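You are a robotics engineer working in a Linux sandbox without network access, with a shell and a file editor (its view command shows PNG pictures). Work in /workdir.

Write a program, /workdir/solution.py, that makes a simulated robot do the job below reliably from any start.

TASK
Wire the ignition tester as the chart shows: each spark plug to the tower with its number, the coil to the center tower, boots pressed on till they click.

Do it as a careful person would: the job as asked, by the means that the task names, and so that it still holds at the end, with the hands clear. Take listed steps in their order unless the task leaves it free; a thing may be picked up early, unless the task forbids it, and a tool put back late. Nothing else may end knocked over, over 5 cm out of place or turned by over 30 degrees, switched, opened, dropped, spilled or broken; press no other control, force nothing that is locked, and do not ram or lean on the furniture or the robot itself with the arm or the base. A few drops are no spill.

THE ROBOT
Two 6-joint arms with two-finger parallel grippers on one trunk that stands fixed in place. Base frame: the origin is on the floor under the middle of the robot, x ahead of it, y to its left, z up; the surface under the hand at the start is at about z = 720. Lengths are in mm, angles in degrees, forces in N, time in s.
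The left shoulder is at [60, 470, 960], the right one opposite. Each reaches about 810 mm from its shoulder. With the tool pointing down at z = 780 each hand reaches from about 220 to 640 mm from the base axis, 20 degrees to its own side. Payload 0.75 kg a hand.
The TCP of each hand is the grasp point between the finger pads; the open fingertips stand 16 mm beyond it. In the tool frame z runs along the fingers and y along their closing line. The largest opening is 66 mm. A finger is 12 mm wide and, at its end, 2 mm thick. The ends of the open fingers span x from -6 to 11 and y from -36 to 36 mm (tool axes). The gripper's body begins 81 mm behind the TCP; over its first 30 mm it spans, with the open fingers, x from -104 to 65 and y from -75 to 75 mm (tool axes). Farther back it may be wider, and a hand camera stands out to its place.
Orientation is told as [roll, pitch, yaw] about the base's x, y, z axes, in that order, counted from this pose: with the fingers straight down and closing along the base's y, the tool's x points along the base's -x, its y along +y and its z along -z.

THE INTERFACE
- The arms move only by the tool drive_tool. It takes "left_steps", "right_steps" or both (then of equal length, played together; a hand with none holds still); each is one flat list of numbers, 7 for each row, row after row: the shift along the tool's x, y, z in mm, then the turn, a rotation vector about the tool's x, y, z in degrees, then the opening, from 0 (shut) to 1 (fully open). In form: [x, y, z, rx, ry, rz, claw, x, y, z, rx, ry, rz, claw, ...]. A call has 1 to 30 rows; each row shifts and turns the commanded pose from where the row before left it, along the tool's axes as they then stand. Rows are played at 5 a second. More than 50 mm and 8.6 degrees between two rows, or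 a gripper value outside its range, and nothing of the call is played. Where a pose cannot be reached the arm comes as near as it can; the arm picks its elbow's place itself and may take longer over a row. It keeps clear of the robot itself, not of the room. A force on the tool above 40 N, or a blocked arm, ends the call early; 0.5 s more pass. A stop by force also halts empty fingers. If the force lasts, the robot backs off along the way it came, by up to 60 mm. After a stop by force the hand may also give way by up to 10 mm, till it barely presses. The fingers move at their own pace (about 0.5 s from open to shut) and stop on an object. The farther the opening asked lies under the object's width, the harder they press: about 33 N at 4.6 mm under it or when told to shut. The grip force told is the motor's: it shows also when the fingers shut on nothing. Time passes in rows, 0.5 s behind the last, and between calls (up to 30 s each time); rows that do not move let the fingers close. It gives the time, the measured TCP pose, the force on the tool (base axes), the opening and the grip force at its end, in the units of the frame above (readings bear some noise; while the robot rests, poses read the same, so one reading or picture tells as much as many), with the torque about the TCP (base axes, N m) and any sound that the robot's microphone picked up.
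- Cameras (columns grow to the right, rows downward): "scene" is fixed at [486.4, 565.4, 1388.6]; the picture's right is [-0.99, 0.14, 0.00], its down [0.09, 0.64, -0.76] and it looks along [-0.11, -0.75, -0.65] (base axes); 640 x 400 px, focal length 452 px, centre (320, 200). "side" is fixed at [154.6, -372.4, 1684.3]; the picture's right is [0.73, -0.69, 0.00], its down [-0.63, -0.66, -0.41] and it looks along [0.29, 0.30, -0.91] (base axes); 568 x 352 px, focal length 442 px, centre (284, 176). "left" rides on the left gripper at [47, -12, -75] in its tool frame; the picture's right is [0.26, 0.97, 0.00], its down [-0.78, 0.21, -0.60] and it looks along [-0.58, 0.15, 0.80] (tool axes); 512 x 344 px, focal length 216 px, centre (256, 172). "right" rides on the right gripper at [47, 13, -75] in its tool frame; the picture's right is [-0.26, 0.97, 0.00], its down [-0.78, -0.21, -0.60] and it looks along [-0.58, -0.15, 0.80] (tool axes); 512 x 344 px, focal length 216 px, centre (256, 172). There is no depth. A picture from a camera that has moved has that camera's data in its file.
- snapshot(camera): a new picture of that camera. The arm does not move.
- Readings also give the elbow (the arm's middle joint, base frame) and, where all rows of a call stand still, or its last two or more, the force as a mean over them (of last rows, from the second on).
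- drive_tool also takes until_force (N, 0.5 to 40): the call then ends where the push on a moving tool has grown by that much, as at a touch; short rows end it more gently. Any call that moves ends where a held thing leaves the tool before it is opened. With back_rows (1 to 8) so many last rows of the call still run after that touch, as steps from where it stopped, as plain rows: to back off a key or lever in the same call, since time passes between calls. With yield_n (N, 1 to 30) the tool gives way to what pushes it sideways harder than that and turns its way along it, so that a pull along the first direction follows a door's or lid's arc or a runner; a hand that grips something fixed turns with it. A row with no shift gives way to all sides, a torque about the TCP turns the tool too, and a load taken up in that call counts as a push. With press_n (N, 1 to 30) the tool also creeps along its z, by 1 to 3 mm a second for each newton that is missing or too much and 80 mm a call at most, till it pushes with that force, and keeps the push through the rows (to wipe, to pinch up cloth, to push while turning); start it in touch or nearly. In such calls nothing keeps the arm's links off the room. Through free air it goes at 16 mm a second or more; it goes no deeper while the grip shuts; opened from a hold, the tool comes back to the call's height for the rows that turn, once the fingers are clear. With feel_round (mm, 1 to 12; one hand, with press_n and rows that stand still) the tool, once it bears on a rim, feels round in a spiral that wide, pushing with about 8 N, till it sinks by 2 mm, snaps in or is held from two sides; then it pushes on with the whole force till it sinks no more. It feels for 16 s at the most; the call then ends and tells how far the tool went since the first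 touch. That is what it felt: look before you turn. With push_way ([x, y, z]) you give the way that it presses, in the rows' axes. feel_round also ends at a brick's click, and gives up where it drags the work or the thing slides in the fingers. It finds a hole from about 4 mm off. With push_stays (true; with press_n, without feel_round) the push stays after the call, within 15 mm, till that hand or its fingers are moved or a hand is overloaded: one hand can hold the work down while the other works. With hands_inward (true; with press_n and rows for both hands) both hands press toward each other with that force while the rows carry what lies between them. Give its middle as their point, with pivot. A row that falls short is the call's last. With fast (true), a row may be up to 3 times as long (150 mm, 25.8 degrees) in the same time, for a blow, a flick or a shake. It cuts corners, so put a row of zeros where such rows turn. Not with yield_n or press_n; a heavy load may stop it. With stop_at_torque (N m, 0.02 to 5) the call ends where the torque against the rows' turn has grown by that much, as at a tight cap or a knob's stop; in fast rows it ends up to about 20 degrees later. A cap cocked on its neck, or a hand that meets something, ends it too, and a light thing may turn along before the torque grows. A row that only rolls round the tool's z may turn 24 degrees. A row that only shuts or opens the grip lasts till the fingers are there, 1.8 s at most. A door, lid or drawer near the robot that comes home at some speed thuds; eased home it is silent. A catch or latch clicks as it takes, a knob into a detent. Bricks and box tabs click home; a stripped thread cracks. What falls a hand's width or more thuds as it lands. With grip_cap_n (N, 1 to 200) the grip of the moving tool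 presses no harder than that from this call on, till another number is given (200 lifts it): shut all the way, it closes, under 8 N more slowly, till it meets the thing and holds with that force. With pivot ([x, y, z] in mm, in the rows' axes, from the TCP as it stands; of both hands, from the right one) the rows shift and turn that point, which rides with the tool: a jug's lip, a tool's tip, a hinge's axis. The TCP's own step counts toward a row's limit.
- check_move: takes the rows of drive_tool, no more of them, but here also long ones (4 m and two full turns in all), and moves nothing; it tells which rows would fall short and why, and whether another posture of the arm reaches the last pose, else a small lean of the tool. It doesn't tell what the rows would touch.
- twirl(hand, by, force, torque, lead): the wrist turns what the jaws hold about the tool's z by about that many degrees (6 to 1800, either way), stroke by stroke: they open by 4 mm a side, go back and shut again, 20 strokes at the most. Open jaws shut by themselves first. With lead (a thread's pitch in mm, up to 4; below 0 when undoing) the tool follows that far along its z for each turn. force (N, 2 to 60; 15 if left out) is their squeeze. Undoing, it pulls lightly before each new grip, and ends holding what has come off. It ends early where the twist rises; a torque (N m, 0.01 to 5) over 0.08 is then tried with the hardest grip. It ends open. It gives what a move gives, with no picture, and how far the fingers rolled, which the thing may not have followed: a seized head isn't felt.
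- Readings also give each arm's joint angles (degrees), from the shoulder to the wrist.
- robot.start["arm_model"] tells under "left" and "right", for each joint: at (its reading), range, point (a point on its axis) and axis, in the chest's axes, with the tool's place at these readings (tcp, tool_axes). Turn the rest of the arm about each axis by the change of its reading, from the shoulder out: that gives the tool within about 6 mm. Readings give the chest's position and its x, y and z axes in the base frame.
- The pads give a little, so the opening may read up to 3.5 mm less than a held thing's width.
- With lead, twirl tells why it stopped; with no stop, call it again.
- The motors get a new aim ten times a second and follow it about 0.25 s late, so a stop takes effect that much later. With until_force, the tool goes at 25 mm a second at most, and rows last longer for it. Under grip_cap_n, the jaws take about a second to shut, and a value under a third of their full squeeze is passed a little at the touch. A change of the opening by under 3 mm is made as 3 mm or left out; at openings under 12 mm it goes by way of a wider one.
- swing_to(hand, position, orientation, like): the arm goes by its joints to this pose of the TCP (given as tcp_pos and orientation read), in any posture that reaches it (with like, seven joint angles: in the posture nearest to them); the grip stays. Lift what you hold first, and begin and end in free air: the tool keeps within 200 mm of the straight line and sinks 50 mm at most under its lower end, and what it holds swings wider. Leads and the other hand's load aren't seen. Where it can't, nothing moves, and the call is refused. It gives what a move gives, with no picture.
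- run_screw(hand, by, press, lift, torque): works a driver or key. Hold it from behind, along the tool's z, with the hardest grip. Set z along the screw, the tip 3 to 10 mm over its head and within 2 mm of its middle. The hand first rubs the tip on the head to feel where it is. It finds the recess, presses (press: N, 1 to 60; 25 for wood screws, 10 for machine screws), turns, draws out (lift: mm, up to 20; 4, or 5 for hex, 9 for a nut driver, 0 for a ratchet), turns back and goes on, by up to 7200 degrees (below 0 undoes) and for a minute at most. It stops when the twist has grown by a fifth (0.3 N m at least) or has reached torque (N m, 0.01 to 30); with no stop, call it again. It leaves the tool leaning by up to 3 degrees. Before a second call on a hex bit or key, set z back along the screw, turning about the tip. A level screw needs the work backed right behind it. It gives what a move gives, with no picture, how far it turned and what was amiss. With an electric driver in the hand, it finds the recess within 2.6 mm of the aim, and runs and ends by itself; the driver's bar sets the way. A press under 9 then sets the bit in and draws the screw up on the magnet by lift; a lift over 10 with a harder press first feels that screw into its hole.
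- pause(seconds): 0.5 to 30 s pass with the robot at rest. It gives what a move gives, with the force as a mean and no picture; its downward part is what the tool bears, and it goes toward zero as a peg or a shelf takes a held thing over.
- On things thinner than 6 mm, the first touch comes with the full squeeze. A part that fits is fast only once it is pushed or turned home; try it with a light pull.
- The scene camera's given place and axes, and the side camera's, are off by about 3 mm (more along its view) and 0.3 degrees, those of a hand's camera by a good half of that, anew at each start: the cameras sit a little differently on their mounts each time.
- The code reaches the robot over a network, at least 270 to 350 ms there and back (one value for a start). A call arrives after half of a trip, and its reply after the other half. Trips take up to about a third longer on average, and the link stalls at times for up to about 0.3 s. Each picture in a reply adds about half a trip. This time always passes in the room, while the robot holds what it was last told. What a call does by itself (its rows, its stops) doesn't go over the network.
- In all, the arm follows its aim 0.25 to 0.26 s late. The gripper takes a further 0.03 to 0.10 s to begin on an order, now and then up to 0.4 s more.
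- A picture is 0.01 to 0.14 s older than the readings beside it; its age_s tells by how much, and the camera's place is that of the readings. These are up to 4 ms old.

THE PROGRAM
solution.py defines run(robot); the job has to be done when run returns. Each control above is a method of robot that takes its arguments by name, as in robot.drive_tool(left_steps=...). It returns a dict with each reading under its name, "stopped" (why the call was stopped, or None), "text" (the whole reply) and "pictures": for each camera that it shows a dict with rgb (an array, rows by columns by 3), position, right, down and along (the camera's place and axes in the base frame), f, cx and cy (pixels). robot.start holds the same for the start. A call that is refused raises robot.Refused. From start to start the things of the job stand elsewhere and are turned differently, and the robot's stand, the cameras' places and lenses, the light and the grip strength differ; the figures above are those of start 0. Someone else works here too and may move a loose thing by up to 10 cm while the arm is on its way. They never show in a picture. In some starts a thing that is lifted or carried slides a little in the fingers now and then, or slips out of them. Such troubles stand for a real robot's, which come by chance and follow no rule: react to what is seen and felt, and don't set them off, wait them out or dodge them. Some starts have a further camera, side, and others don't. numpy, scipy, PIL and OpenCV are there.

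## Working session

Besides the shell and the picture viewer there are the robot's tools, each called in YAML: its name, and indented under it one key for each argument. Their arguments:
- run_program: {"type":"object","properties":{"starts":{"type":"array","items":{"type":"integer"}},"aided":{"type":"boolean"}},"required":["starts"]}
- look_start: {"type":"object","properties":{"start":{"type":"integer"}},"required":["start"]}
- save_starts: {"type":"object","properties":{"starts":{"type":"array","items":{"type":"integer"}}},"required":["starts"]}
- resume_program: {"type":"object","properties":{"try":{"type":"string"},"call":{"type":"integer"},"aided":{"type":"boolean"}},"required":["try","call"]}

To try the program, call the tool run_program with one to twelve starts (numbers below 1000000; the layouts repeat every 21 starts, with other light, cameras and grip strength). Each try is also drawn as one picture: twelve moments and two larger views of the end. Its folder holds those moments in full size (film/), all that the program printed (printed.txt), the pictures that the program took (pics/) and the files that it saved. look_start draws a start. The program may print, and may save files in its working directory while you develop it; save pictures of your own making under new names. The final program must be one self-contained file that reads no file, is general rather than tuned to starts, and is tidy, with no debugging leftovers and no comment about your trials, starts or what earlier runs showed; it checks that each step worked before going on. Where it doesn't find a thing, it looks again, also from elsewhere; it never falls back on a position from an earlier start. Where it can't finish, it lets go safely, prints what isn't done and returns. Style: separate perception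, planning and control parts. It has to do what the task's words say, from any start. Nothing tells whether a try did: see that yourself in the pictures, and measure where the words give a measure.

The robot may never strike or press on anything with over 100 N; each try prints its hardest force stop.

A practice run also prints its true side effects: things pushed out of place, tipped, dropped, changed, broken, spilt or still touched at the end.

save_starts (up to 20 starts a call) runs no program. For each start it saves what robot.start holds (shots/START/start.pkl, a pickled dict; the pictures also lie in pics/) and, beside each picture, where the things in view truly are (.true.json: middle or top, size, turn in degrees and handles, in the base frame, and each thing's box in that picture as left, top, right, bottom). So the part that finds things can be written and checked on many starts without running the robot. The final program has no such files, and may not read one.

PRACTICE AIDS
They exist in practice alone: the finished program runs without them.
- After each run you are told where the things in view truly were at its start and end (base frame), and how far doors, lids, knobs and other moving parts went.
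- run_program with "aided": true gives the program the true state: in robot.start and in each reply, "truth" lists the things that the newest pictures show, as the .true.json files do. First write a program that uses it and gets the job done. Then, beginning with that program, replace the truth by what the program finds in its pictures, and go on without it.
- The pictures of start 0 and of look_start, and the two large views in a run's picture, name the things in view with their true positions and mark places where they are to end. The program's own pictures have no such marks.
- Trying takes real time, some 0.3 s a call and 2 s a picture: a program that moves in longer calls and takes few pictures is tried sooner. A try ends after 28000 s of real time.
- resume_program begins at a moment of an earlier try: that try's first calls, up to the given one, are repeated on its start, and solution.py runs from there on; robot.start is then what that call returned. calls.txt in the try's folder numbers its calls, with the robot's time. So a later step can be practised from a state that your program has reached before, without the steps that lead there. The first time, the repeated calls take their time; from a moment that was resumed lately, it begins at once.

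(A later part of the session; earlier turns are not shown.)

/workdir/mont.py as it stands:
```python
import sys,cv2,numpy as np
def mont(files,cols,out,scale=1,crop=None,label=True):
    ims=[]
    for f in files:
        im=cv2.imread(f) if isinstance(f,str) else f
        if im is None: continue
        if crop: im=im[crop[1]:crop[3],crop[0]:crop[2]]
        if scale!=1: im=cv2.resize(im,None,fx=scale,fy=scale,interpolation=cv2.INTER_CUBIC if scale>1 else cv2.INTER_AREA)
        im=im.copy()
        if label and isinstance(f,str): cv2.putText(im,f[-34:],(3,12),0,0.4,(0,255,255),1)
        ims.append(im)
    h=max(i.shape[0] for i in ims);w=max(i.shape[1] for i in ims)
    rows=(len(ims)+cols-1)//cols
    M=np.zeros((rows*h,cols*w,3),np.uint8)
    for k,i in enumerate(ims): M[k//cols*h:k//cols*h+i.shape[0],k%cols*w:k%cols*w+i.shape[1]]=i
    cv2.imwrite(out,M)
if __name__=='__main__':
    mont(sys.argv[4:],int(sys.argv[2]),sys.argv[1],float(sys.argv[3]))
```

```bash
cd /workdir; cat > solution.py <<'E'
import numpy as np, time, os, pickle
from scipy.spatial.transform import Rotation as Rot
R0=np.diag([-1.,1,-1])
def Rof(rpy): return Rot.from_euler('xyz',rpy,degrees=True).as_matrix()@R0
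def rows(p0,Ra,p1,Rb,g,step=30,ang=6):
    rv=Rot.from_matrix(Ra.T@Rb).as_rotvec()
    n=int(max(1,np.ceil(np.linalg.norm(p1-p0)/step),np.ceil(np.degrees(np.linalg.norm(rv))/ang)))
    out=[];R=Ra
    for i in range(n):
        out+=list(R.T@((p1-p0)/n))+list(np.degrees(rv/n))+[g]
        R=R@Rot.from_rotvec(rv/n).as_matrix()
    return [float(x) for x in out]
def run(robot):
    st=robot.start
    cmd={h:(np.array(st[h+'_tcp_pos']),Rof(st[h+'_orientation'])) for h in('left','right')}
    log=[]
    def go(h,p,rpy,g=1,snap=True,more=()):
        nonlocal st
        r=rows(*cmd[h],np.array(p,float),Rof(rpy),g)
        cmd[h]=(np.array(p,float),Rof(rpy))
        st=robot.drive_tool(**{h+'_steps':r+[0,0,0,0,0,0,g]*2})
        print(h,p,rpy,'->',st[h+'_tcp_pos'],st[h+'_orientation'],st[h+'_force'],st['stopped'],st[h+'_joint angles'],[l for l in st['text'].split('\n') if 'short' in l])
        if snap:
            for c in (h,)+tuple(more):
                r=robot.snapshot(camera=c); log.append((c,{k:v for k,v in st.items() if k!='pictures'},r['pictures'][c]))
    go('left',[330,250,1000],[0,0,0],snap=False)
    go('right',[480,-280,880],[0,0,0],more=('scene','side'))
    go('right',[500,-200,860],[0,-10,0])
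    go('right',[470,-130,920],[0,0,0])
    go('right',[510,-60,920],[0,-15,20])
    go('right',[530,-50,900],[0,-15,40])
    go('right',[480,-50,870],[0,-25,0])
    go('right',[470,-50,850],[0,-55,0],more=('scene','side'))
    go('right',[470,-110,860],[0,-55,45])
    go('right',[470,-200,830],[0,-55,0])
    go('right',[470,-270,820],[0,-60,0],more=('scene','side'))
    go('right',[420,-300,900],[0,0,0])
    go('right',[350,-350,1000],[0,0,0],snap=False)
    go('left',[440,150,940],[0,0,0])
    go('left',[470,30,930],[0,-20,-30])
    go('left',[470,0,860],[0,-55,-30],more=('scene','side'))
    go('left',[400,100,900],[0,-20,-30])
    pickle.dump(log,open('log.pkl','wb'))
E
```

```text
(no output)
```

run_program:
  starts: [0]

```text
start 0: the program ran to its end; ended at 52 s after 40 calls; force stops 1, the hardest at 40 N; side effects: none; picture: runs/003_start0/film.png
truly, at the start (base frame, mm): plug lead middle [402.0, -151.0, 729.0]; lead boot middle [514.0, 40.0, 735.0], turned 138.0 degrees; lead boot middle [337.0, -363.0, 729.0], turned -12.0 degrees; plug lead middle [382.0, -42.0, 725.0]; lead boot middle [338.0, 177.0, 729.0], turned 13.0 degrees; lead boot middle [393.0, -264.0, 729.0], turned -2.0 degrees; plug lead middle [404.0, -178.0, 725.0]; lead boot middle [400.0, 46.0, 729.0], turned 1.0 degrees; lead boot middle [407.0, -402.0, 729.0], turned 0.0 degrees; plug lead middle [456.0, -110.0, 725.0]; lead boot middle [460.0, 114.0, 729.0], turned -1.0 degrees; lead boot middle [455.0, -334.0, 729.0], turned -1.0 degrees; coil lead middle [539.0, 157.0, 816.0]; lead boot middle [528.0, 92.0, 865.0], turned -91.0 degrees; lead boot middle [416.0, 189.0, 729.0], turned -92.0 degrees; green-banded pushrod middle [495.0, -544.0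, 809.0], turned -91.0 degrees
truly, at the end (base frame, mm): plug lead middle [402.0, -151.0, 729.0]; lead boot middle [514.0, 40.0, 735.0], turned 138.0 degrees; lead boot middle [337.0, -363.0, 729.0], turned -12.0 degrees; plug lead middle [382.0, -42.0, 725.0]; lead boot middle [338.0, 177.0, 729.0], turned 13.0 degrees; lead boot middle [393.0, -264.0, 729.0], turned -2.0 degrees; plug lead middle [404.0, -178.0, 725.0]; lead boot middle [400.0, 46.0, 729.0], turned 1.0 degrees; lead boot middle [407.0, -402.0, 729.0], turned 0.0 degrees; plug lead middle [456.0, -110.0, 725.0]; lead boot middle [460.0, 114.0, 729.0], turned -1.0 degrees; lead boot middle [455.0, -334.0, 729.0], turned -1.0 degrees; coil lead middle [539.0, 157.0, 816.0]; lead boot middle [528.0, 92.0, 865.0], turned -91.0 degrees; lead boot middle [416.0, 189.0, 729.0], turned -92.0 degrees; green-banded pushrod middle [495.0, -544.0, 809.0], turned -91.0 degrees
 [499.9, -200.6, 861.6] [-0.3, -9.9, 0.2] [-6.3, -3.8, 1.9] None [33.7, 32.9, 0.0, 80.9, -6.7, 58.3, 36.6] []
right [470, -130, 920] [0, 0, 0] -> [470.7, -132.0, 920.4] [-0.4, -0.6, 0.1] [-14.4, -12.4, -2.9] None [39.7, 38.6, 0.0, 58.5, -0.7, 82.7, 39.7] []
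right [510, -60, 920] [0, -15, 20] -> [509.7, -62.2, 919.4] [-0.6, -14.5, 19.7] [-15.4, -14.2, -0.7] None [44.4, 47.6, 0.0, 43.3, -6.8, 76.1, 25.6] []
right [530, -50, 900] [0, -15, 40] -> [531.3, -51.1, 900.1] [-0.7, -14.6, 39.8] [-19.7, -18.4, -2.9] None [42.0, 55.4, 0.0, 32.3, -1.2, 77.8, 2.3] []
right [480, -50, 870] [0, -25, 0] -> [502.1, -55.0, 867.3] [-1.5, -25.8, 5.9] [-4.9, -6.6, -3.1] stopped in row 8 (right hand): the force on the tool passed its limit at 40 N (the readings are from after the stop); the commanded pose is now the measured one [49.2, 45.2, 0.0, 60.7, -21.9, 57.8, 52.7] []
right [470, -50, 850] [0, -55, 0] -> [498.2, -53.2, 869.6] [-2.5, -57.8, 7.7] [-1.0, 1.2, 14.6] None [56.2, 40.5, 0.0, 84.9, -78.9, 42.4, 107.3] []
right [470, -110, 860] [0, -55, 45] -> [496.6, -102.0, 849.8] [-1.7, -54.2, 41.0] [8.7, 7.3, -8.3] None [40.6, 30.9, 0.0, 106.3, -172.8, 11.5, 172.7] ['right hand out of reach, approached as far as the arm can: row 7 (row 7: joint 4, 6 at its end (1 is at the shoulder); short by 6.0 mm and 4.0 degrees)']
right [470, -200, 830] [0, -55, 0] -> [488.1, -194.8, 830.9] [-1.1, -55.8, -4.5] [-4.5, -7.3, 4.5] None [47.9, 32.4, 0.0, 110.2, -94.1, 41.8, 132.1] []
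right [470, -270, 820] [0, -60, 0] -> [481.8, -262.5, 813.4] [-2.3, -59.9, -3.2] [7.1, 6.2, -8.8] None [42.0, 31.5, 0.0, 123.1, -115.7, 45.4, 152.0] []
right [420, -300, 900] [0, 0, 0] -> [426.7, -286.6, 900.9] [-0.4, -1.0, -5.1] [-9.3, -5.4, -0.8] None [27.0, 15.7, 0.0, 100.4, -0.9, 63.3, 32.4] []
right [350, -350, 1000] [0, 0, 0] -> [354.0, -327.1, 996.6] [-0.5, -0.9, -5.1] [9.8, 4.5, 0.5] None [26.5, -5.0, 0.0, 108.1, -0.9, 76.5, 31.7] []
left [440, 150, 940] [0, 0, 0] -> [439.8, 150.9, 936.9] [-0.1, 0.4, 0.0] [-12.0, 10.5, -1.7] None [39.9, 30.0, 0.0, 70.2, 0.3, 80.0, 39.9] []
left [470, 30, 930] [0, -20, -30] -> [469.1, 30.8, 926.1] [0.1, -19.1, -29.7] [-10.9, 13.9, -0.8] None [49.1, 40.6, 0.0, 56.0, -6.9, 65.6, 21.2] []
left [470, 0, 860] [0, -55, -30] -> [471.7, -1.5, 862.1] [-0.4, -55.0, -29.4] [0.8, -1.5, 4.6] None [55.3, 38.8, 0.0, 88.1, -87.3, 20.6, 102.6] []
left [400, 100, 900] [0, -20, -30] -> [398.4, 100.7, 886.4] [0.6, -18.4, -30.4] [3.9, -3.8, -5.5] None [50.2, 23.5, 0.0, 93.3, -9.3, 46.4, 25.3] []
```

```bash
cd /workdir; ls runs/003_start0/pics/*.png | tr '\n' ' '; cd runs/003_start0/pics; python3 /workdir/mont.py /workdir/v/a.png 3 1.3 $(ls *right.png | tail -n +2 | head -9)
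```

```text
runs/003_start0/pics/000_left.png runs/003_start0/pics/000_right.png runs/003_start0/pics/000_scene.png runs/003_start0/pics/000_side.png runs/003_start0/pics/003_right.png runs/003_start0/pics/005_scene.png runs/003_start0/pics/006_side.png runs/003_start0/pics/008_right.png runs/003_start0/pics/011_right.png runs/003_start0/pics/013_right.png runs/003_start0/pics/016_right.png runs/003_start0/pics/018_right.png runs/003_start0/pics/021_right.png runs/003_start0/pics/022_scene.png runs/003_start0/pics/023_side.png runs/003_start0/pics/025_right.png runs/003_start0/pics/028_right.png runs/003_start0/pics/030_right.png runs/003_start0/pics/031_scene.png runs/003_start0/pics/032_side.png runs/003_start0/pics/034_right.png runs/003_start0/pics/038_left.png runs/003_start0/pics/041_left.png runs/003_start0/pics/043_left.png runs/003_start0/pics/044_scene.png runs/003_start0/pics/045_side.png runs/003_start0/pics/047_left.png 
```

View /workdir/v/a.png

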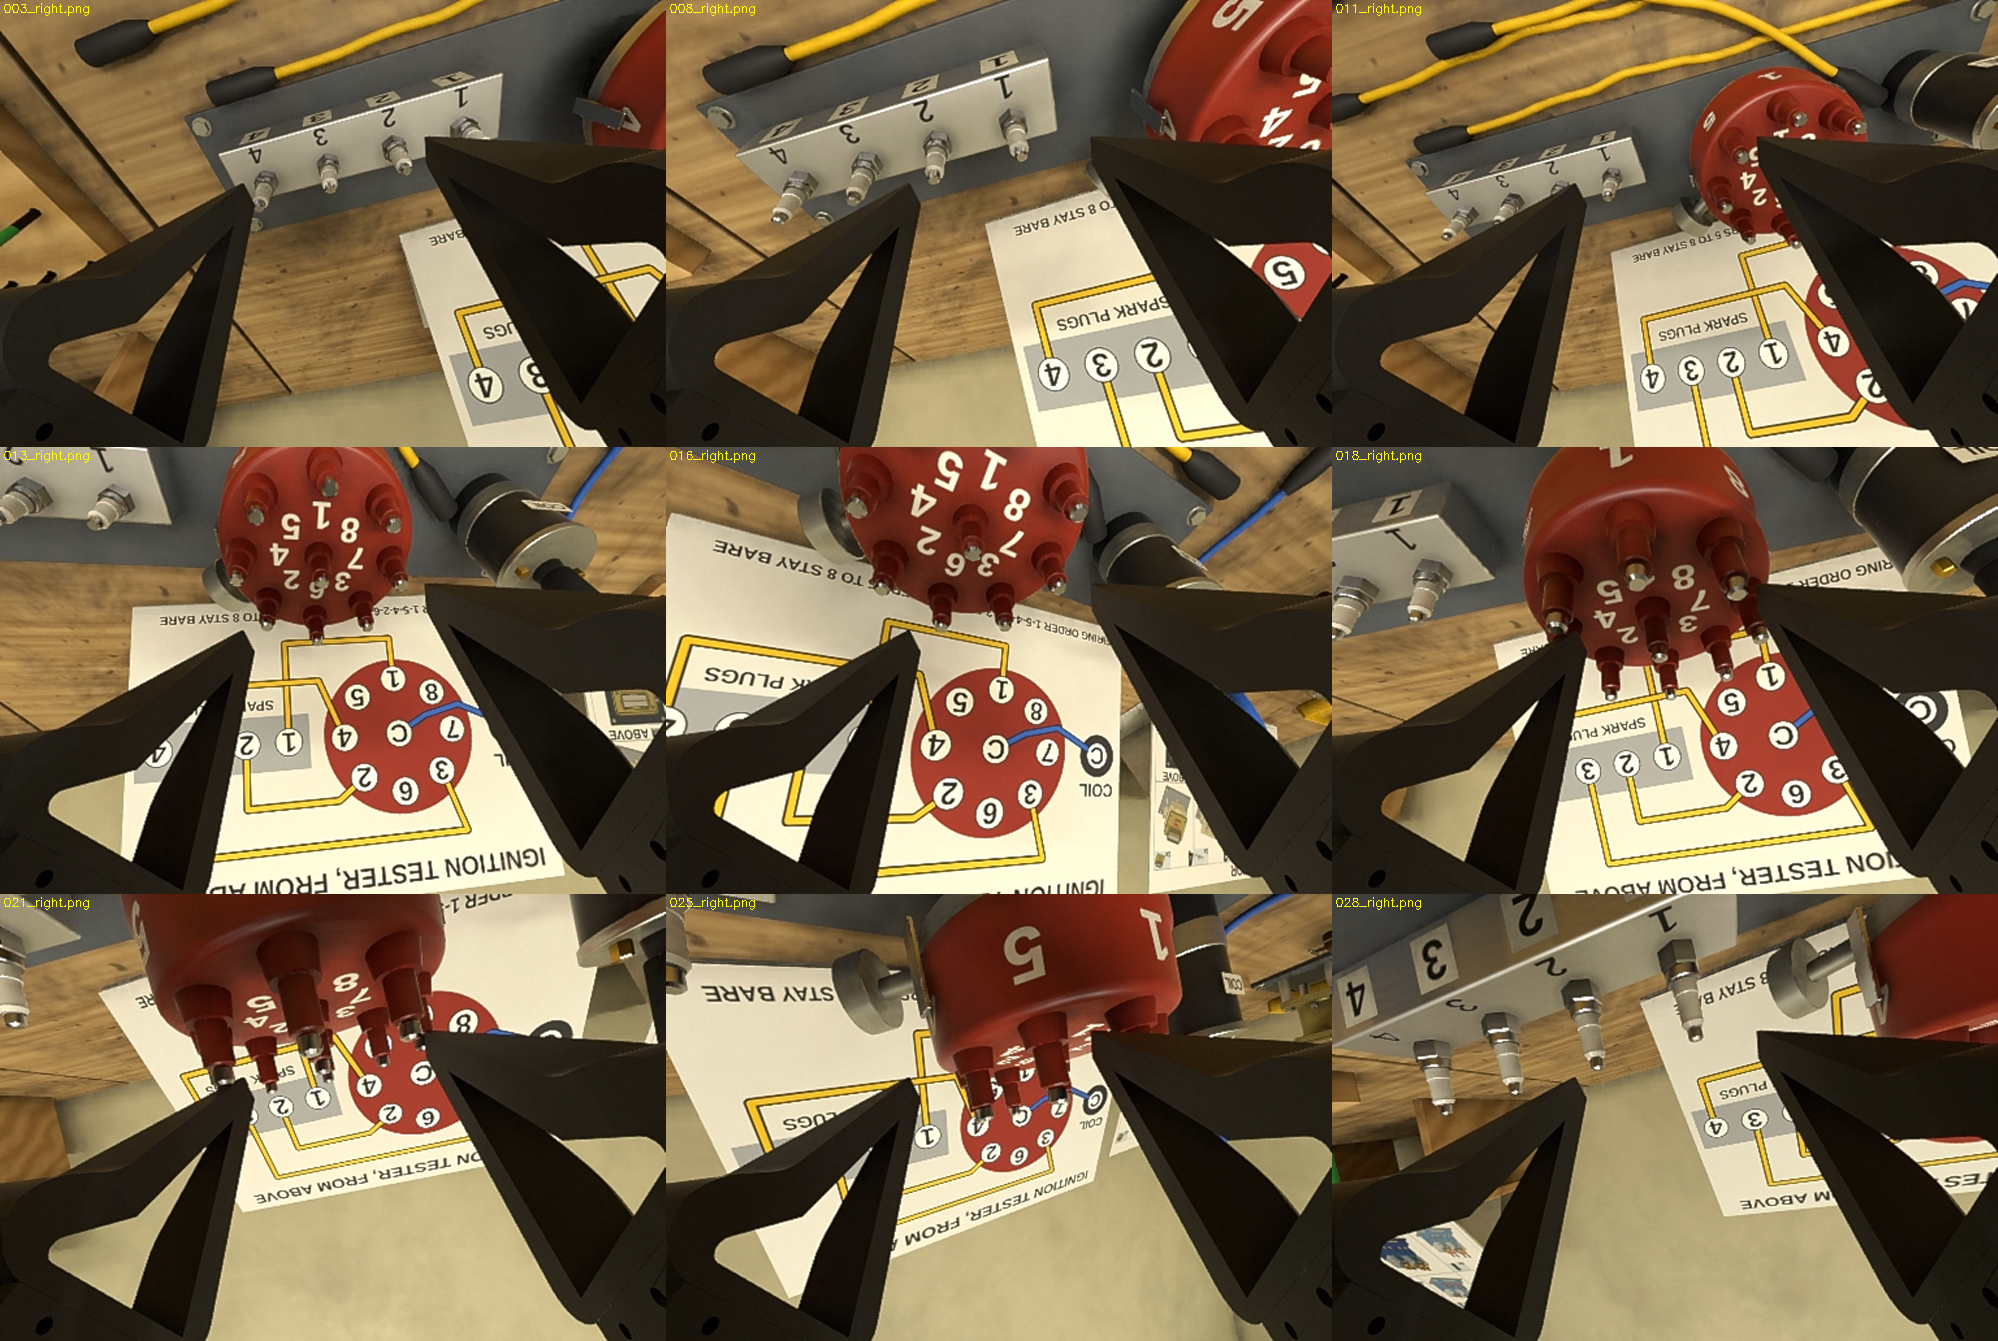

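```bash
cd /workdir; cat > dev.py <<'E'
import json,glob,pickle,numpy as np,cv2
from mont import mont
def loadpic(f):
    j=json.load(open(f.replace('.png','.json')))
    j['rgb']=cv2.imread(f)[:,:,::-1].copy(); return j
def truth(s):
    T={}
    for f in glob.glob(f'shots/{s}/pics/*.true.json'):
        for t in json.load(open(f))['things']: T[(t['name'],tuple(t['centre']))]=t
    return list(T.values())
def coil(s):
    t=[t for t in truth(s) if t['name']=='lead boot' and t['centre'][2]>850][0]
    return np.array(t['centre'][:2]),np.radians(t['yaw']+90)
def proj(p,X):
    R=np.array([p['right'],p['down'],p['along']]);q=(np.asarray(X,float)-p['position'])@R.T
    return q[...,:2]/q[...,2:]*p['f']+[p['cx'],p['cy']]
E
cat > rect.py <<'E'
from dev import *
import sys
def rect(s,cam,z):
    p=loadpic(f'shots/{s}/pics/000_{cam}.png'); c,a=coil(s)
    u,v=np.meshgrid(np.arange(80,-480,-.5),np.arange(100,-100,-.5))
    X=np.stack([c[0]+np.cos(a)*v-np.sin(a)*u,c[1]+np.sin(a)*v+np.cos(a)*u,0*u+z],-1)
    q=proj(p,X).astype(np.float32)-.5
    return cv2.remap(p['rgb'],q[...,0],q[...,1],cv2.INTER_CUBIC).astype(float)
ims=[]
for z in (726,765,800,830,860):
    A=np.median([rect(s,c,z) for s in range(20) for c in ('scene','side') if glob.glob(f'shots/{s}/pics/000_{c}.png')],0)
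    im=np.clip(A*1.4,0,255).astype(np.uint8)[:,:,::-1].copy()
    for y in range(50,-480,-50): cv2.putText(im,str(y),(int((80-y)*2),395),0,.4,(0,255,255)); cv2.line(im,(int((80-y)*2),380),(int((80-y)*2),400),(0,255,255))
    for x in range(-50,100,50): cv2.putText(im,str(x),(0,int((100-x)*2)),0,.4,(0,255,255)); cv2.line(im,(0,int((100-x)*2)),(20,int((100-x)*2)),(0,255,255))
    cv2.putText(im,str(z),(30,20),0,.6,(255,255,255))
    ims.append(im)
mont(ims,2,'v/a.png')
E
python3 rect.py; ls shots/*/pics/000_side.png | wc -l
```

```text
20
```

View /workdir/v/a.png

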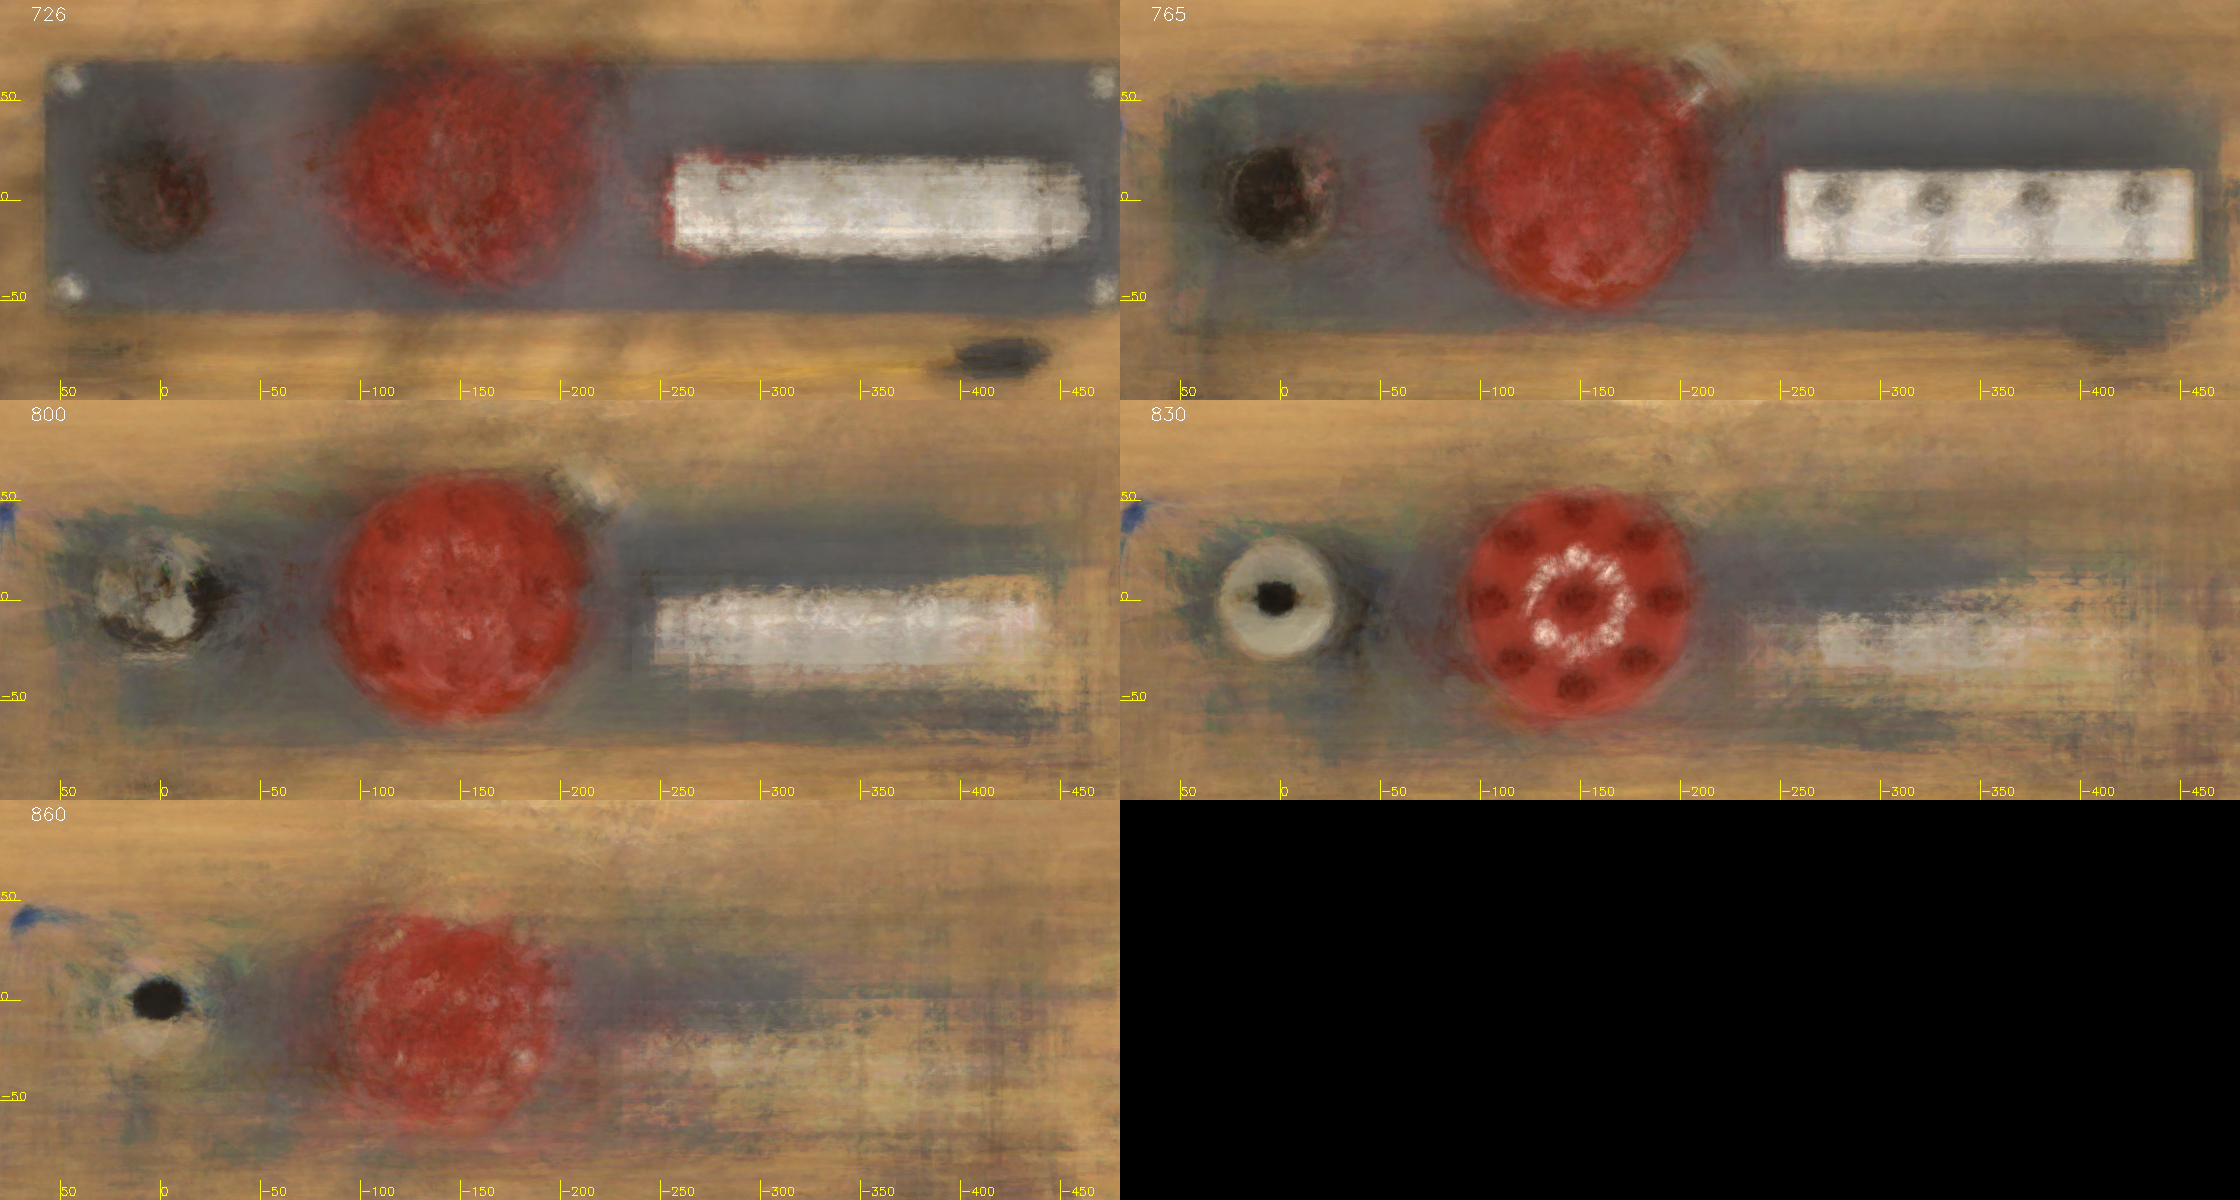

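```bash
cd /workdir; cat > zoom.py <<'E'
import cv2,sys,numpy as np
from mont import mont
def zoom(f,x0,y0,x1,y1,s,gain=1.0,rot=False):
    im=cv2.imread(f) if isinstance(f,str) else f
    im=im[y0:y1,x0:x1]
    im=cv2.resize(im,None,fx=s,fy=s,interpolation=cv2.INTER_CUBIC)
    im=(255*(im/255.)**(1/gain)).astype(np.uint8)
    for x in range((x0//20+1)*20,x1,20): cv2.line(im,(int((x-x0)*s),0),(int((x-x0)*s),8),(0,255,255)); cv2.putText(im,str(x),(int((x-x0)*s)-12,20),0,.4,(0,255,255))
    for y in range((y0//20+1)*20,y1,20): cv2.line(im,(0,int((y-y0)*s)),(8,int((y-y0)*s)),(0,255,255)); cv2.putText(im,str(y),(10,int((y-y0)*s)+4),0,.4,(0,255,255))
    return im
E
python3 -c "
from zoom import *
d='runs/003_start0/pics/'
mont([zoom(d+'025_right.png',120,0,420,190,3.3,1.3),zoom(d+'021_right.png',80,0,380,190,3.3,1.3),zoom(d+'030_right.png',60,0,360,190,3.3,1.3),zoom(d+'008_right.png',10,0,310,190,3.3,1.5)],2,'v/a.png')
"
```

```text
(no output)
```

View /workdir/v/a.png

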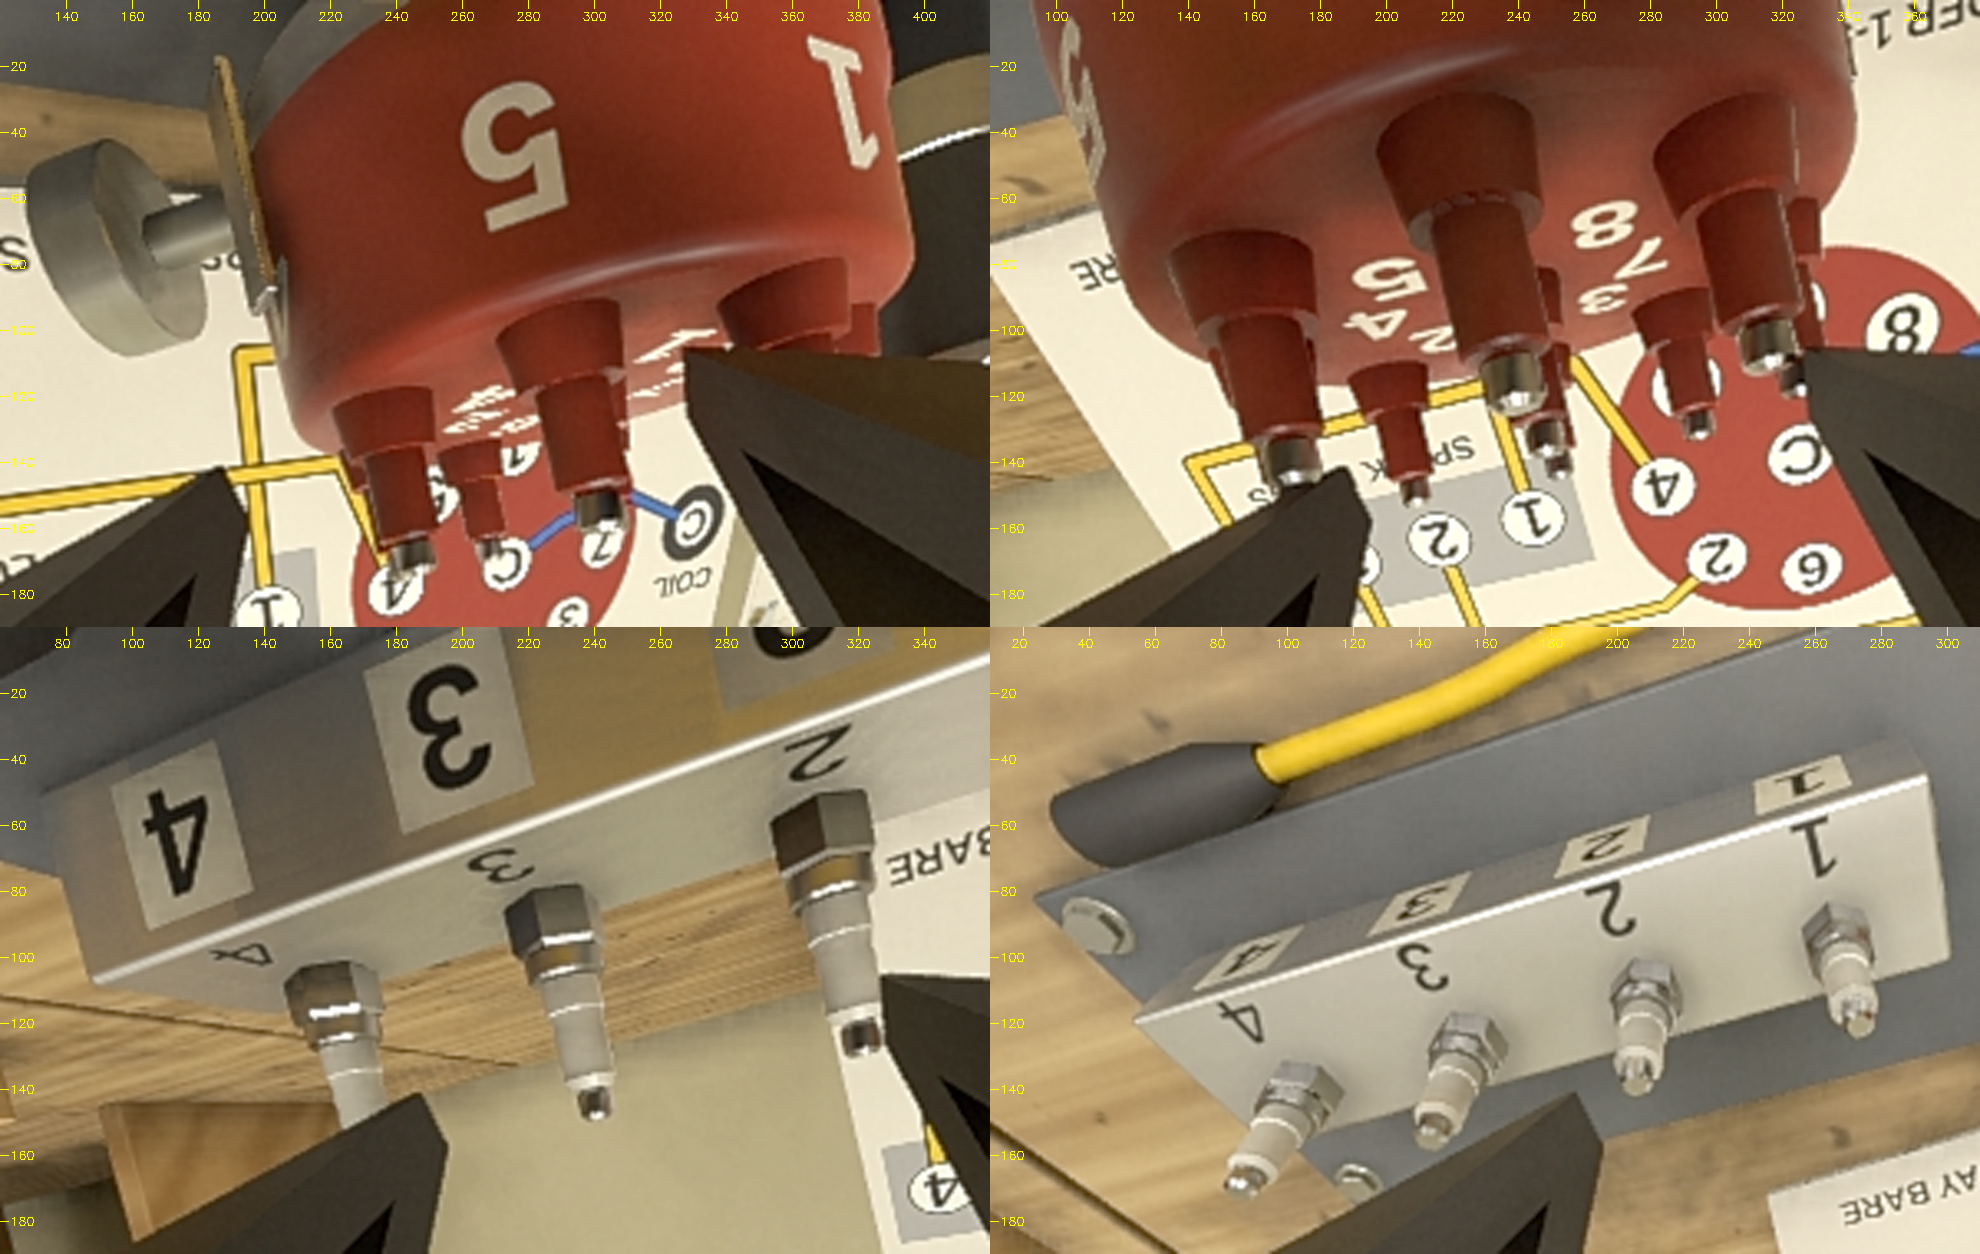

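```bash
cd /workdir; mkdir -p src; cat > src/a_geom.py <<'E'
import numpy as np
import cv2
from scipy import ndimage
from scipy.optimize import least_squares
from scipy.spatial.transform import Rotation

# ----------------------------------------------------------------------------
# Geometry. Poses are 4 x 4 matrices, lengths are in mm, angles in degrees.
# ----------------------------------------------------------------------------

EX, EY, EZ = np.eye(3)
TOOL_DOWN = np.diag([-1.0, 1.0, -1.0])


def unit(v):
    v = np.asarray(v, float)
    return v / (np.linalg.norm(v, axis=-1, keepdims=True) + 1e-12)


def norm(v):
    return np.linalg.norm(v, axis=-1)


def turn(vector):
    """Rotation matrix of a rotation vector."""
    return cv2.Rodrigues(np.radians(np.asarray(vector, float)))[0]


def turn_vector(matrix):
    return Rotation.from_matrix(matrix).as_rotvec(degrees=True)


def angle_between(a, b):
    return np.degrees(np.arccos(np.clip(np.sum(unit(a) * unit(b), -1), -1, 1)))


def wrap(angle):
    return (angle + 180.0) % 360.0 - 180.0


def bearing(angle):
    return np.array([np.cos(np.radians(angle)), np.sin(np.radians(angle)), 0.0])


def pose(rotation=np.eye(3), position=(0, 0, 0)):
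    result = np.eye(4)
    result[:3, :3], result[:3, 3] = rotation, position
    return result


def invert(frame):
    return pose(frame[:3, :3].T, -frame[:3, :3].T @ frame[:3, 3])


def apply(frame, points):
    return np.asarray(points, float) @ frame[:3, :3].T + frame[:3, 3]


def shifted(frame, shift):
    return pose(frame[:3, :3], frame[:3, 3] + shift)


def nudged(frame, step):
    """The frame shifted by step[:3] and turned about its origin by step[3:], in the outer axes."""
    return pose(turn(step[3:]) @ frame[:3, :3], frame[:3, 3] + step[:3])


def difference(start, end):
    """The step for which nudged(start, step) is end."""
    return np.r_[end[:3, 3] - start[:3, 3], turn_vector(end[:3, :3] @ start[:3, :3].T)]
E
cat > src/k_arm.py <<'E'
from a_geom import *  # DEV


class ArmModel:
    """Closed-form kinematics of one arm: waist, shoulder, elbow and a spherical wrist."""

    REAL_JOINTS = [0, 1, 3, 4, 5, 6]

    def __init__(self, start, side):
        model = start["arm_model"][side]
        points = np.array(model["point"]) + start["chest position"]
        tcp = np.array(model["tcp"]) + start["chest position"]
        self.mirror = np.array([1.0] * 6 if model["axis"][0][2] > 0 else [-1.0, 1, 1, -1, 1, -1])
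        self.limits = np.array(model["range"])[self.REAL_JOINTS]
        self.shoulder = points[1]
        self.upper = norm(points[3] - points[1])
        self.fore = norm(points[5] - points[3])
        self.wrist_in_tool = np.array(model["tool_axes"]) @ (points[5] - tcp)
        self.crank = angle_between(points[3] - points[1], EZ) - model["at"][1]

    def chain(self, joints):
        """Tool pose, and a point and the axis of each joint."""
        q = joints * self.mirror
        waist = turn(EZ * q[0])
        elbow = self.shoulder + waist @ turn(EY * (q[1] + self.crank)) @ EZ * self.upper
        fore = waist @ turn(EY * (q[1] + q[2] - 90))
        wrist = elbow + fore[:, 0] * self.fore
        rolled = fore @ turn(EX * q[3])
        hand = rolled @ turn(EY * q[4]) @ turn(EX * q[5])
        axes = np.stack([-hand[:, 2], hand[:, 1], hand[:, 0]], 1)
        points = np.array([self.shoulder, self.shoulder, elbow, wrist, wrist, wrist])
        spins = np.array([EZ, waist[:, 1], waist[:, 1], fore[:, 0], rolled[:, 1], hand[:, 0]])
        return pose(axes, wrist - axes @ self.wrist_in_tool), points, spins * self.mirror[:, None]

    def forward(self, joints):
        return self.chain(joints)[0]

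    def jacobian(self, joints):
        """Tool step (mm, degrees; base axes) for a degree of each joint."""
        tool, points, spins = self.chain(joints)
        return np.vstack([np.radians(np.cross(spins, tool[:3, 3] - points)).T, spins.T])

    def inverse(self, tool, margin=0.0):
        """The postures (two at most) that reach the pose and keep a margin to the joints' ends."""
        reach = apply(tool, self.wrist_in_tool) - self.shoulder
        span = norm(reach)
        if not abs(self.upper - self.fore) + 1 < span < self.upper + self.fore - 0.2:
            return []
        inner = lambda a, b, c: np.degrees(np.arccos((a * a + b * b - c * c) / (2 * a * b)))
        waist = np.degrees(np.arctan2(reach[1], reach[0]))
        shoulder = angle_between(reach, EZ) - inner(self.upper, span, self.fore) - self.crank
        elbow = 180 - inner(self.upper, self.fore, span) + self.crank
        fore = turn(EZ * waist) @ turn(EY * (shoulder + elbow - 90))
        hand = fore.T @ np.stack([tool[:3, 2], tool[:3, 1], -tool[:3, 0]], 1)
        bend = np.degrees(np.arccos(np.clip(hand[0, 0], -1, 1)))
        roll = np.degrees(np.arctan2(hand[1, 0], -hand[2, 0]))
        spin = np.degrees(np.arctan2(hand[0, 1], hand[0, 2]))
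        found = [np.array([waist, shoulder, elbow, wrap(roll + flip), sign * bend, wrap(spin + flip)]) * self.mirror
                 for flip, sign in ((0, 1), (180, -1))]
        return [q for q in found if self.room(q) >= margin]

    def room(self, joints):
        return min((joints - self.limits[:, 0]).min(), (self.limits[:, 1] - joints).min())

    def nearest(self, tool, like, margin=0.0):
        return min(self.inverse(tool, margin), key=lambda q: np.abs(q - like).max(), default=None)
E
cat > t1.py <<'E'
import sys; sys.path.insert(0,'src')
from k_arm import *
import pickle
np.set_printoptions(precision=2,suppress=True,linewidth=160)
st=pickle.load(open('shots/0/start.pkl','rb'))
log=pickle.load(open('runs/003_start0/log.pkl','rb'))
A={s:ArmModel(st,s) for s in('left','right')}
for a in A.values(): print(a.__dict__)
P=lambda p,r: pose(Rotation.from_euler('xyz',r,degrees=True).as_matrix()@TOOL_DOWN,p)
cmds=[([480,-280,880],[0,0,0]),([500,-200,860],[0,-10,0]),([470,-130,920],[0,0,0]),([510,-60,920],[0,-15,20]),([530,-50,900],[0,-15,40])]+[None]*6+[([440,150,940],[0,0,0]),([470,30,930],[0,-20,-30]),([470,0,860],[0,-55,-30]),([400,100,900],[0,-20,-30])]
k=0
for c,r,p in log:
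    if c not in A: continue
    a=A[c];q=np.array(r[c+'_joint angles'])[a.REAL_JOINTS];T=P(r[c+'_tcp_pos'],r[c+'_orientation'])
    J=a.jacobian(q); J=np.vstack([np.degrees(J[:3])/1000,J[3:]])
    tau=-J.T@np.r_[r[c+'_force'],r[c+'_wrist_torque']]
    print(c,difference(a.forward(q),T),'ik',a.nearest(T,q)-q)
    if cmds[k]: print('     dq',a.nearest(P(*cmds[k]),q)-a.nearest(T,q),'tau',tau)
    k+=1
E
python3 t1.py
```

```text
{'mirror': array([-1.,  1.,  1., -1.,  1., -1.]), 'limits': array([[-175.,  175.],
       [-104.,   70.],
       [   2.,  178.],
       [-175.,  175.],
       [-105.,  126.],
       [-175.,  175.]]), 'shoulder': array([ 60.1, 469.8, 959.7]), 'upper': np.float64(305.88625336879716), 'fore': np.float64(299.9562801476242), 'wrist_in_tool': array([  -0.12,   -0.01, -199.74]), 'crank': np.float64(11.220377387154493)}
{'mirror': array([1., 1., 1., 1., 1., 1.]), 'limits': array([[-175.,  175.],
       [-104.,   70.],
       [   2.,  178.],
       [-175.,  175.],
       [-105.,  126.],
       [-175.,  175.]]), 'shoulder': array([  60.1, -470.2,  959.7]), 'upper': np.float64(305.8371135097897), 'fore': np.float64(300.07589040107837), 'wrist_in_tool': array([  -0.13,   -0.  , -199.73]), 'crank': np.float64(11.2274247963638)}
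right [ 0.42 -0.24  0.28 -0.03 -0.02 -0.08] ik [-0.03  0.02 -0.1  -0.04  0.06  0.07]
     dq [-0.01  0.13  0.64  0.24 -0.76 -0.1 ] tau [ 0.65  0.75 -0.84  0.14 -1.16 -0.02]
right [ 0.12  0.11  0.26  0.03 -0.03 -0.05] ik [ 0.   -0.01 -0.02 -0.   -0.    0.06]
     dq [-0.02  0.06  0.23  0.16 -0.53  0.12] tau [ 0.03 -0.07 -2.09 -0.16 -1.73 -0.03]
right [-0.27  0.13  0.21  0.01 -0.    0.01] ik [ 0.03 -0.04  0.04  0.   -0.    0.02]
     dq [-0.05  0.38 -0.61  0.7   0.43 -0.03] tau [ 0.17 -1.93 -5.    0.16 -3.43  0.06]
right [ 0.21 -0.02 -0.61 -0.03  0.12 -0.06] ik [-0.03  0.19 -0.26  0.06  0.18  0.  ]
     dq [-0.01 -0.27  0.48  0.4  -0.95 -0.37] tau [ 0.16 -1.6  -4.73 -0.27 -4.45 -0.05]
right [-0.05  0.27  0.39 -0.   -0.09 -0.1 ] ik [ 0.05 -0.03 -0.01 -0.1  -0.02  0.15]
     dq [-0.09 -0.85  1.73  0.77 -1.31 -0.43] tau [ 0.45 -3.09 -5.54  0.18 -5.   -0.01]
right [ 0.5   0.07  0.71  0.01 -0.14 -0.05] ik [ 0.   -0.   -0.09 -0.13  0.02  0.09]
right [ 0.18  0.32  0.97  0.08 -0.08 -0.02] ik [ 0.01 -0.05 -0.07  0.01  0.04 -0.01]
right [-0.23  0.44  0.32  0.03  0.03  0.04] ik [ 0.04 -0.03 -0.03 -0.07 -0.07  0.1 ]
right [ 0.19 -0.1   0.81 -0.01 -0.09 -0.16] ik [ 0.03 -0.05 -0.07  0.19  0.17 -0.12]
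right [ 0.05  0.41  0.45  0.1  -0.06 -0.04] ik [ 0.05 -0.04 -0.04  0.06  0.02  0.05]
right [ 0.07 -0.09  0.24 -0.04 -0.06 -0.1 ] ik [ 0.02 -0.03  0.   -0.07  0.    0.15]
left [-0.1   0.09 -0.03 -0.    0.06 -0.05] ik [-0.02  0.   -0.    0.04  0.04 -0.07]
     dq [ 0.2  -0.14 -0.36 -0.34  0.26  0.26] tau [ 0.18 -0.89 -4.22 -0.02 -2.87 -0.02]
left [-0.03 -0.14  0.7  -0.06 -0.09  0.08] ik [ 0.03 -0.08  0.03 -0.07 -0.05  0.14]
     dq [ 0.02 -0.57  0.47 -0.15 -0.82 -0.21] tau [ 0.98 -1.33 -4.48 -0.03 -3.66 -0.08]
left [-0.03 -0.11  0.96 -0.13 -0.06  0.03] ik [ 0.01 -0.1   0.05 -0.21  0.01  0.28]
     dq [ 0.03 -0.11  0.73 -1.68 -0.08  1.46] tau [ 0.04  2.99  2.25  0.24 -0.3  -0.08]
left [ 0.02  0.43  0.07 -0.02  0.01  0.02] ik [-0.04 -0.06  0.09  0.03 -0.04 -0.04]
     dq [-0.07 -1.65  0.19 -0.11 -0.21  0.23] tau [ 0.05 -2.05  0.27  0.12  1.03  0.08]
```

```bash
cd /workdir; cat > ba0.py <<'E'
# rough bundle adjustment from hand-picked terminal tips and corners
import sys; sys.path.insert(0,'src')
from a_geom import *
from dev import *
np.set_printoptions(precision=2,suppress=True,linewidth=160)
d='runs/003_start0/pics/'
m=lambda k,x,y:((x-666*(k%3))/1.3,(y-447*(k//3))/1.3)
obs={
'025_right':{'t5':(302.1,160.6),'t4':(245.2,173.3),'t2':(268.5,168.8)},
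'021_right':{'t1':(239.7,121.8),'t5':(172.7,146),'t8':(317.9,110.6),'tC':(249.7,135.5),'t2':(209.7,151.5),'t3':(295.2,131.2),'t6':(252.7,143),'t7':(324.5,118)},
'013_right':{'t1':m(3,331,488),'t5':m(3,256,516),'t8':m(3,393,523),'t4':m(3,236,581),'t7':m(3,401,584),'tC':m(3,322,582),'t2':m(3,267,625),'t3':m(3,367,627),'t6':m(3,317,639),'p1':m(3,96,524),'bB1':m(3,170,523)},
'016_right':{'t4':m(4,855,503),'t8':m(4,1080,512),'t2':m(4,884,586),'t7':m(4,1058,588),'tC':m(4,973,553),'t6':m(4,941,624),'t3':m(4,1005,624)},
'018_right':{'t1':m(5,1636,579),'t5':m(5,1558,626),'t8':m(5,1738,591),'tC':m(5,1659,657),'t2':m(5,1611,696),'t6':m(5,1671,695),'t3':m(5,1726,677),'t7':m(5,1762,637),'p1':m(5,1416,617),'bB1':m(5,1503,573)},
'008_right':{'p1':(273.5,121),'p2':(206,138),'p3':(143.5,153),'p4':(85.5,170),'bF1':(294,44.5),'bB1':(301,100),'bF4':(53.5,119.5),'plF':(23,82),'boF':(42,91)},
'030_right':{'p3':(241,148),'p2':(321.5,129),'bF4':(87,107)},
'028_right':{'p1':m(8,1695,1039),'p2':m(8,1597,1068),'p3':m(8,1515,1093),'p4':m(8,1446,1114)},
'003_right':{'p2':m(0,406,171),'p3':m(0,329,189),'p4':m(0,260,207),'bF1':m(0,503,73),'bF4':m(0,219,155),'plF':m(0,184,117),'boF':m(0,202,127),'boB':m(0,257,224)},
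'011_right':{'t1':m(2,1800,119),'t8':m(2,1859,128),'t5':m(2,1741,157),'t4':m(2,1725,204),'t2':m(2,1750,240),'t6':m(2,1797,245),'p1':m(2,1609,197),'p4':m(2,1449,237),'bF1':m(2,1631,138),'bB1':m(2,1644,181),'bF4':m(2,1426,193),'plF':m(2,1406,163),'boF':m(2,1419,169),'boFL':m(2,2003-22,10)},
}
order='15426378'
def pts(v):
    R,zt,zc,zp,zb,y1,xf,xb,ya,yb=v
    P={'t'+c:[-R*np.cos(np.radians(45*i)),-R*np.sin(np.radians(45*i)),zt] for i,c in enumerate(order)}
    P['tC']=[0,0,zc]
    for i in range(4):P[f'p{i+1}']=[0,y1-50*i,zp]
    P.update(bF1=[xf,ya,zb],bB1=[xb,ya,zb],bF4=[xf,yb,zb],plF=[-56,-333,6],boF=[-45,-322,9],boB=[59,-322,9],boFL=[-45,196,9])
    return P
c,a=coil(0); Tt=pose(turn(EZ*np.degrees(a)),[*c,720])@pose(position=[0,-150,0])
def camT(p): return pose(Rotation.from_matrix(np.array([p['right'],p['down'],p['along']]).T).as_matrix(),p['position'])
pics={k:loadpic(d+k+'.png') for k in obs}
v0=np.array([44,143,143,84,42,-130,-31,15,-105,-305.])
def res(x):
    P=pts(x[:10]);r=[]
    for i,(k,o) in enumerate(obs.items()):
        dl=x[10+6*i:16+6*i];T=invert(nudged(camT(pics[k]),dl))@Tt
        q=apply(T,[P[n] for n in o]);r+=list((q[:,:2]/q[:,2:]*215.7+[256,172]-np.array(list(o.values()))).ravel())+list(dl/[10,10,10,4,4,4])
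    return np.r_[r,(x[:10]-v0)/10]
s=least_squares(res,np.r_[v0,np.zeros(6*len(obs))],loss='soft_l1')
print(s.x[:10],np.abs(s.fun).mean(),np.abs(s.fun).max());out={}
for i,k in enumerate(obs): print(k,s.x[10+6*i:16+6*i]); out[d+k+'.png']=invert(Tt)@nudged(camT(pics[k]),s.x[10+6*i:16+6*i])
pickle.dump(out,open('init_poses.pkl','wb'))
E
python3 ba0.py
```

```text
[  44.18  133.56  133.81   79.84   37.37 -128.78  -28.84   15.14 -102.37 -307.53] 0.4772828025102231 6.826175235140678
025_right [ 21.2   46.88  -0.39   0.65   0.39 -27.3 ]
021_right [-5.94 -1.88  0.19  2.02  1.14 -0.51]
013_right [-3.13 -4.03  6.43  3.58  0.67 -0.19]
016_right [-5.72  0.19  3.64  1.63 -1.41 -0.2 ]
018_right [-3.46 -0.11  4.54  2.4   0.57 -0.45]
008_right [ 0.81  2.27  2.12  1.98  0.71 -1.24]
030_right [-4.84 -0.44 -1.74  1.09  1.63 -2.32]
028_right [-5.24  0.23 -2.05  1.95  1.13 -1.4 ]
003_right [-2.95  4.47  1.78  1.46 -1.03 -1.54]
011_right [-0.27 -1.55  7.32  3.07  1.07 -0.59]
```

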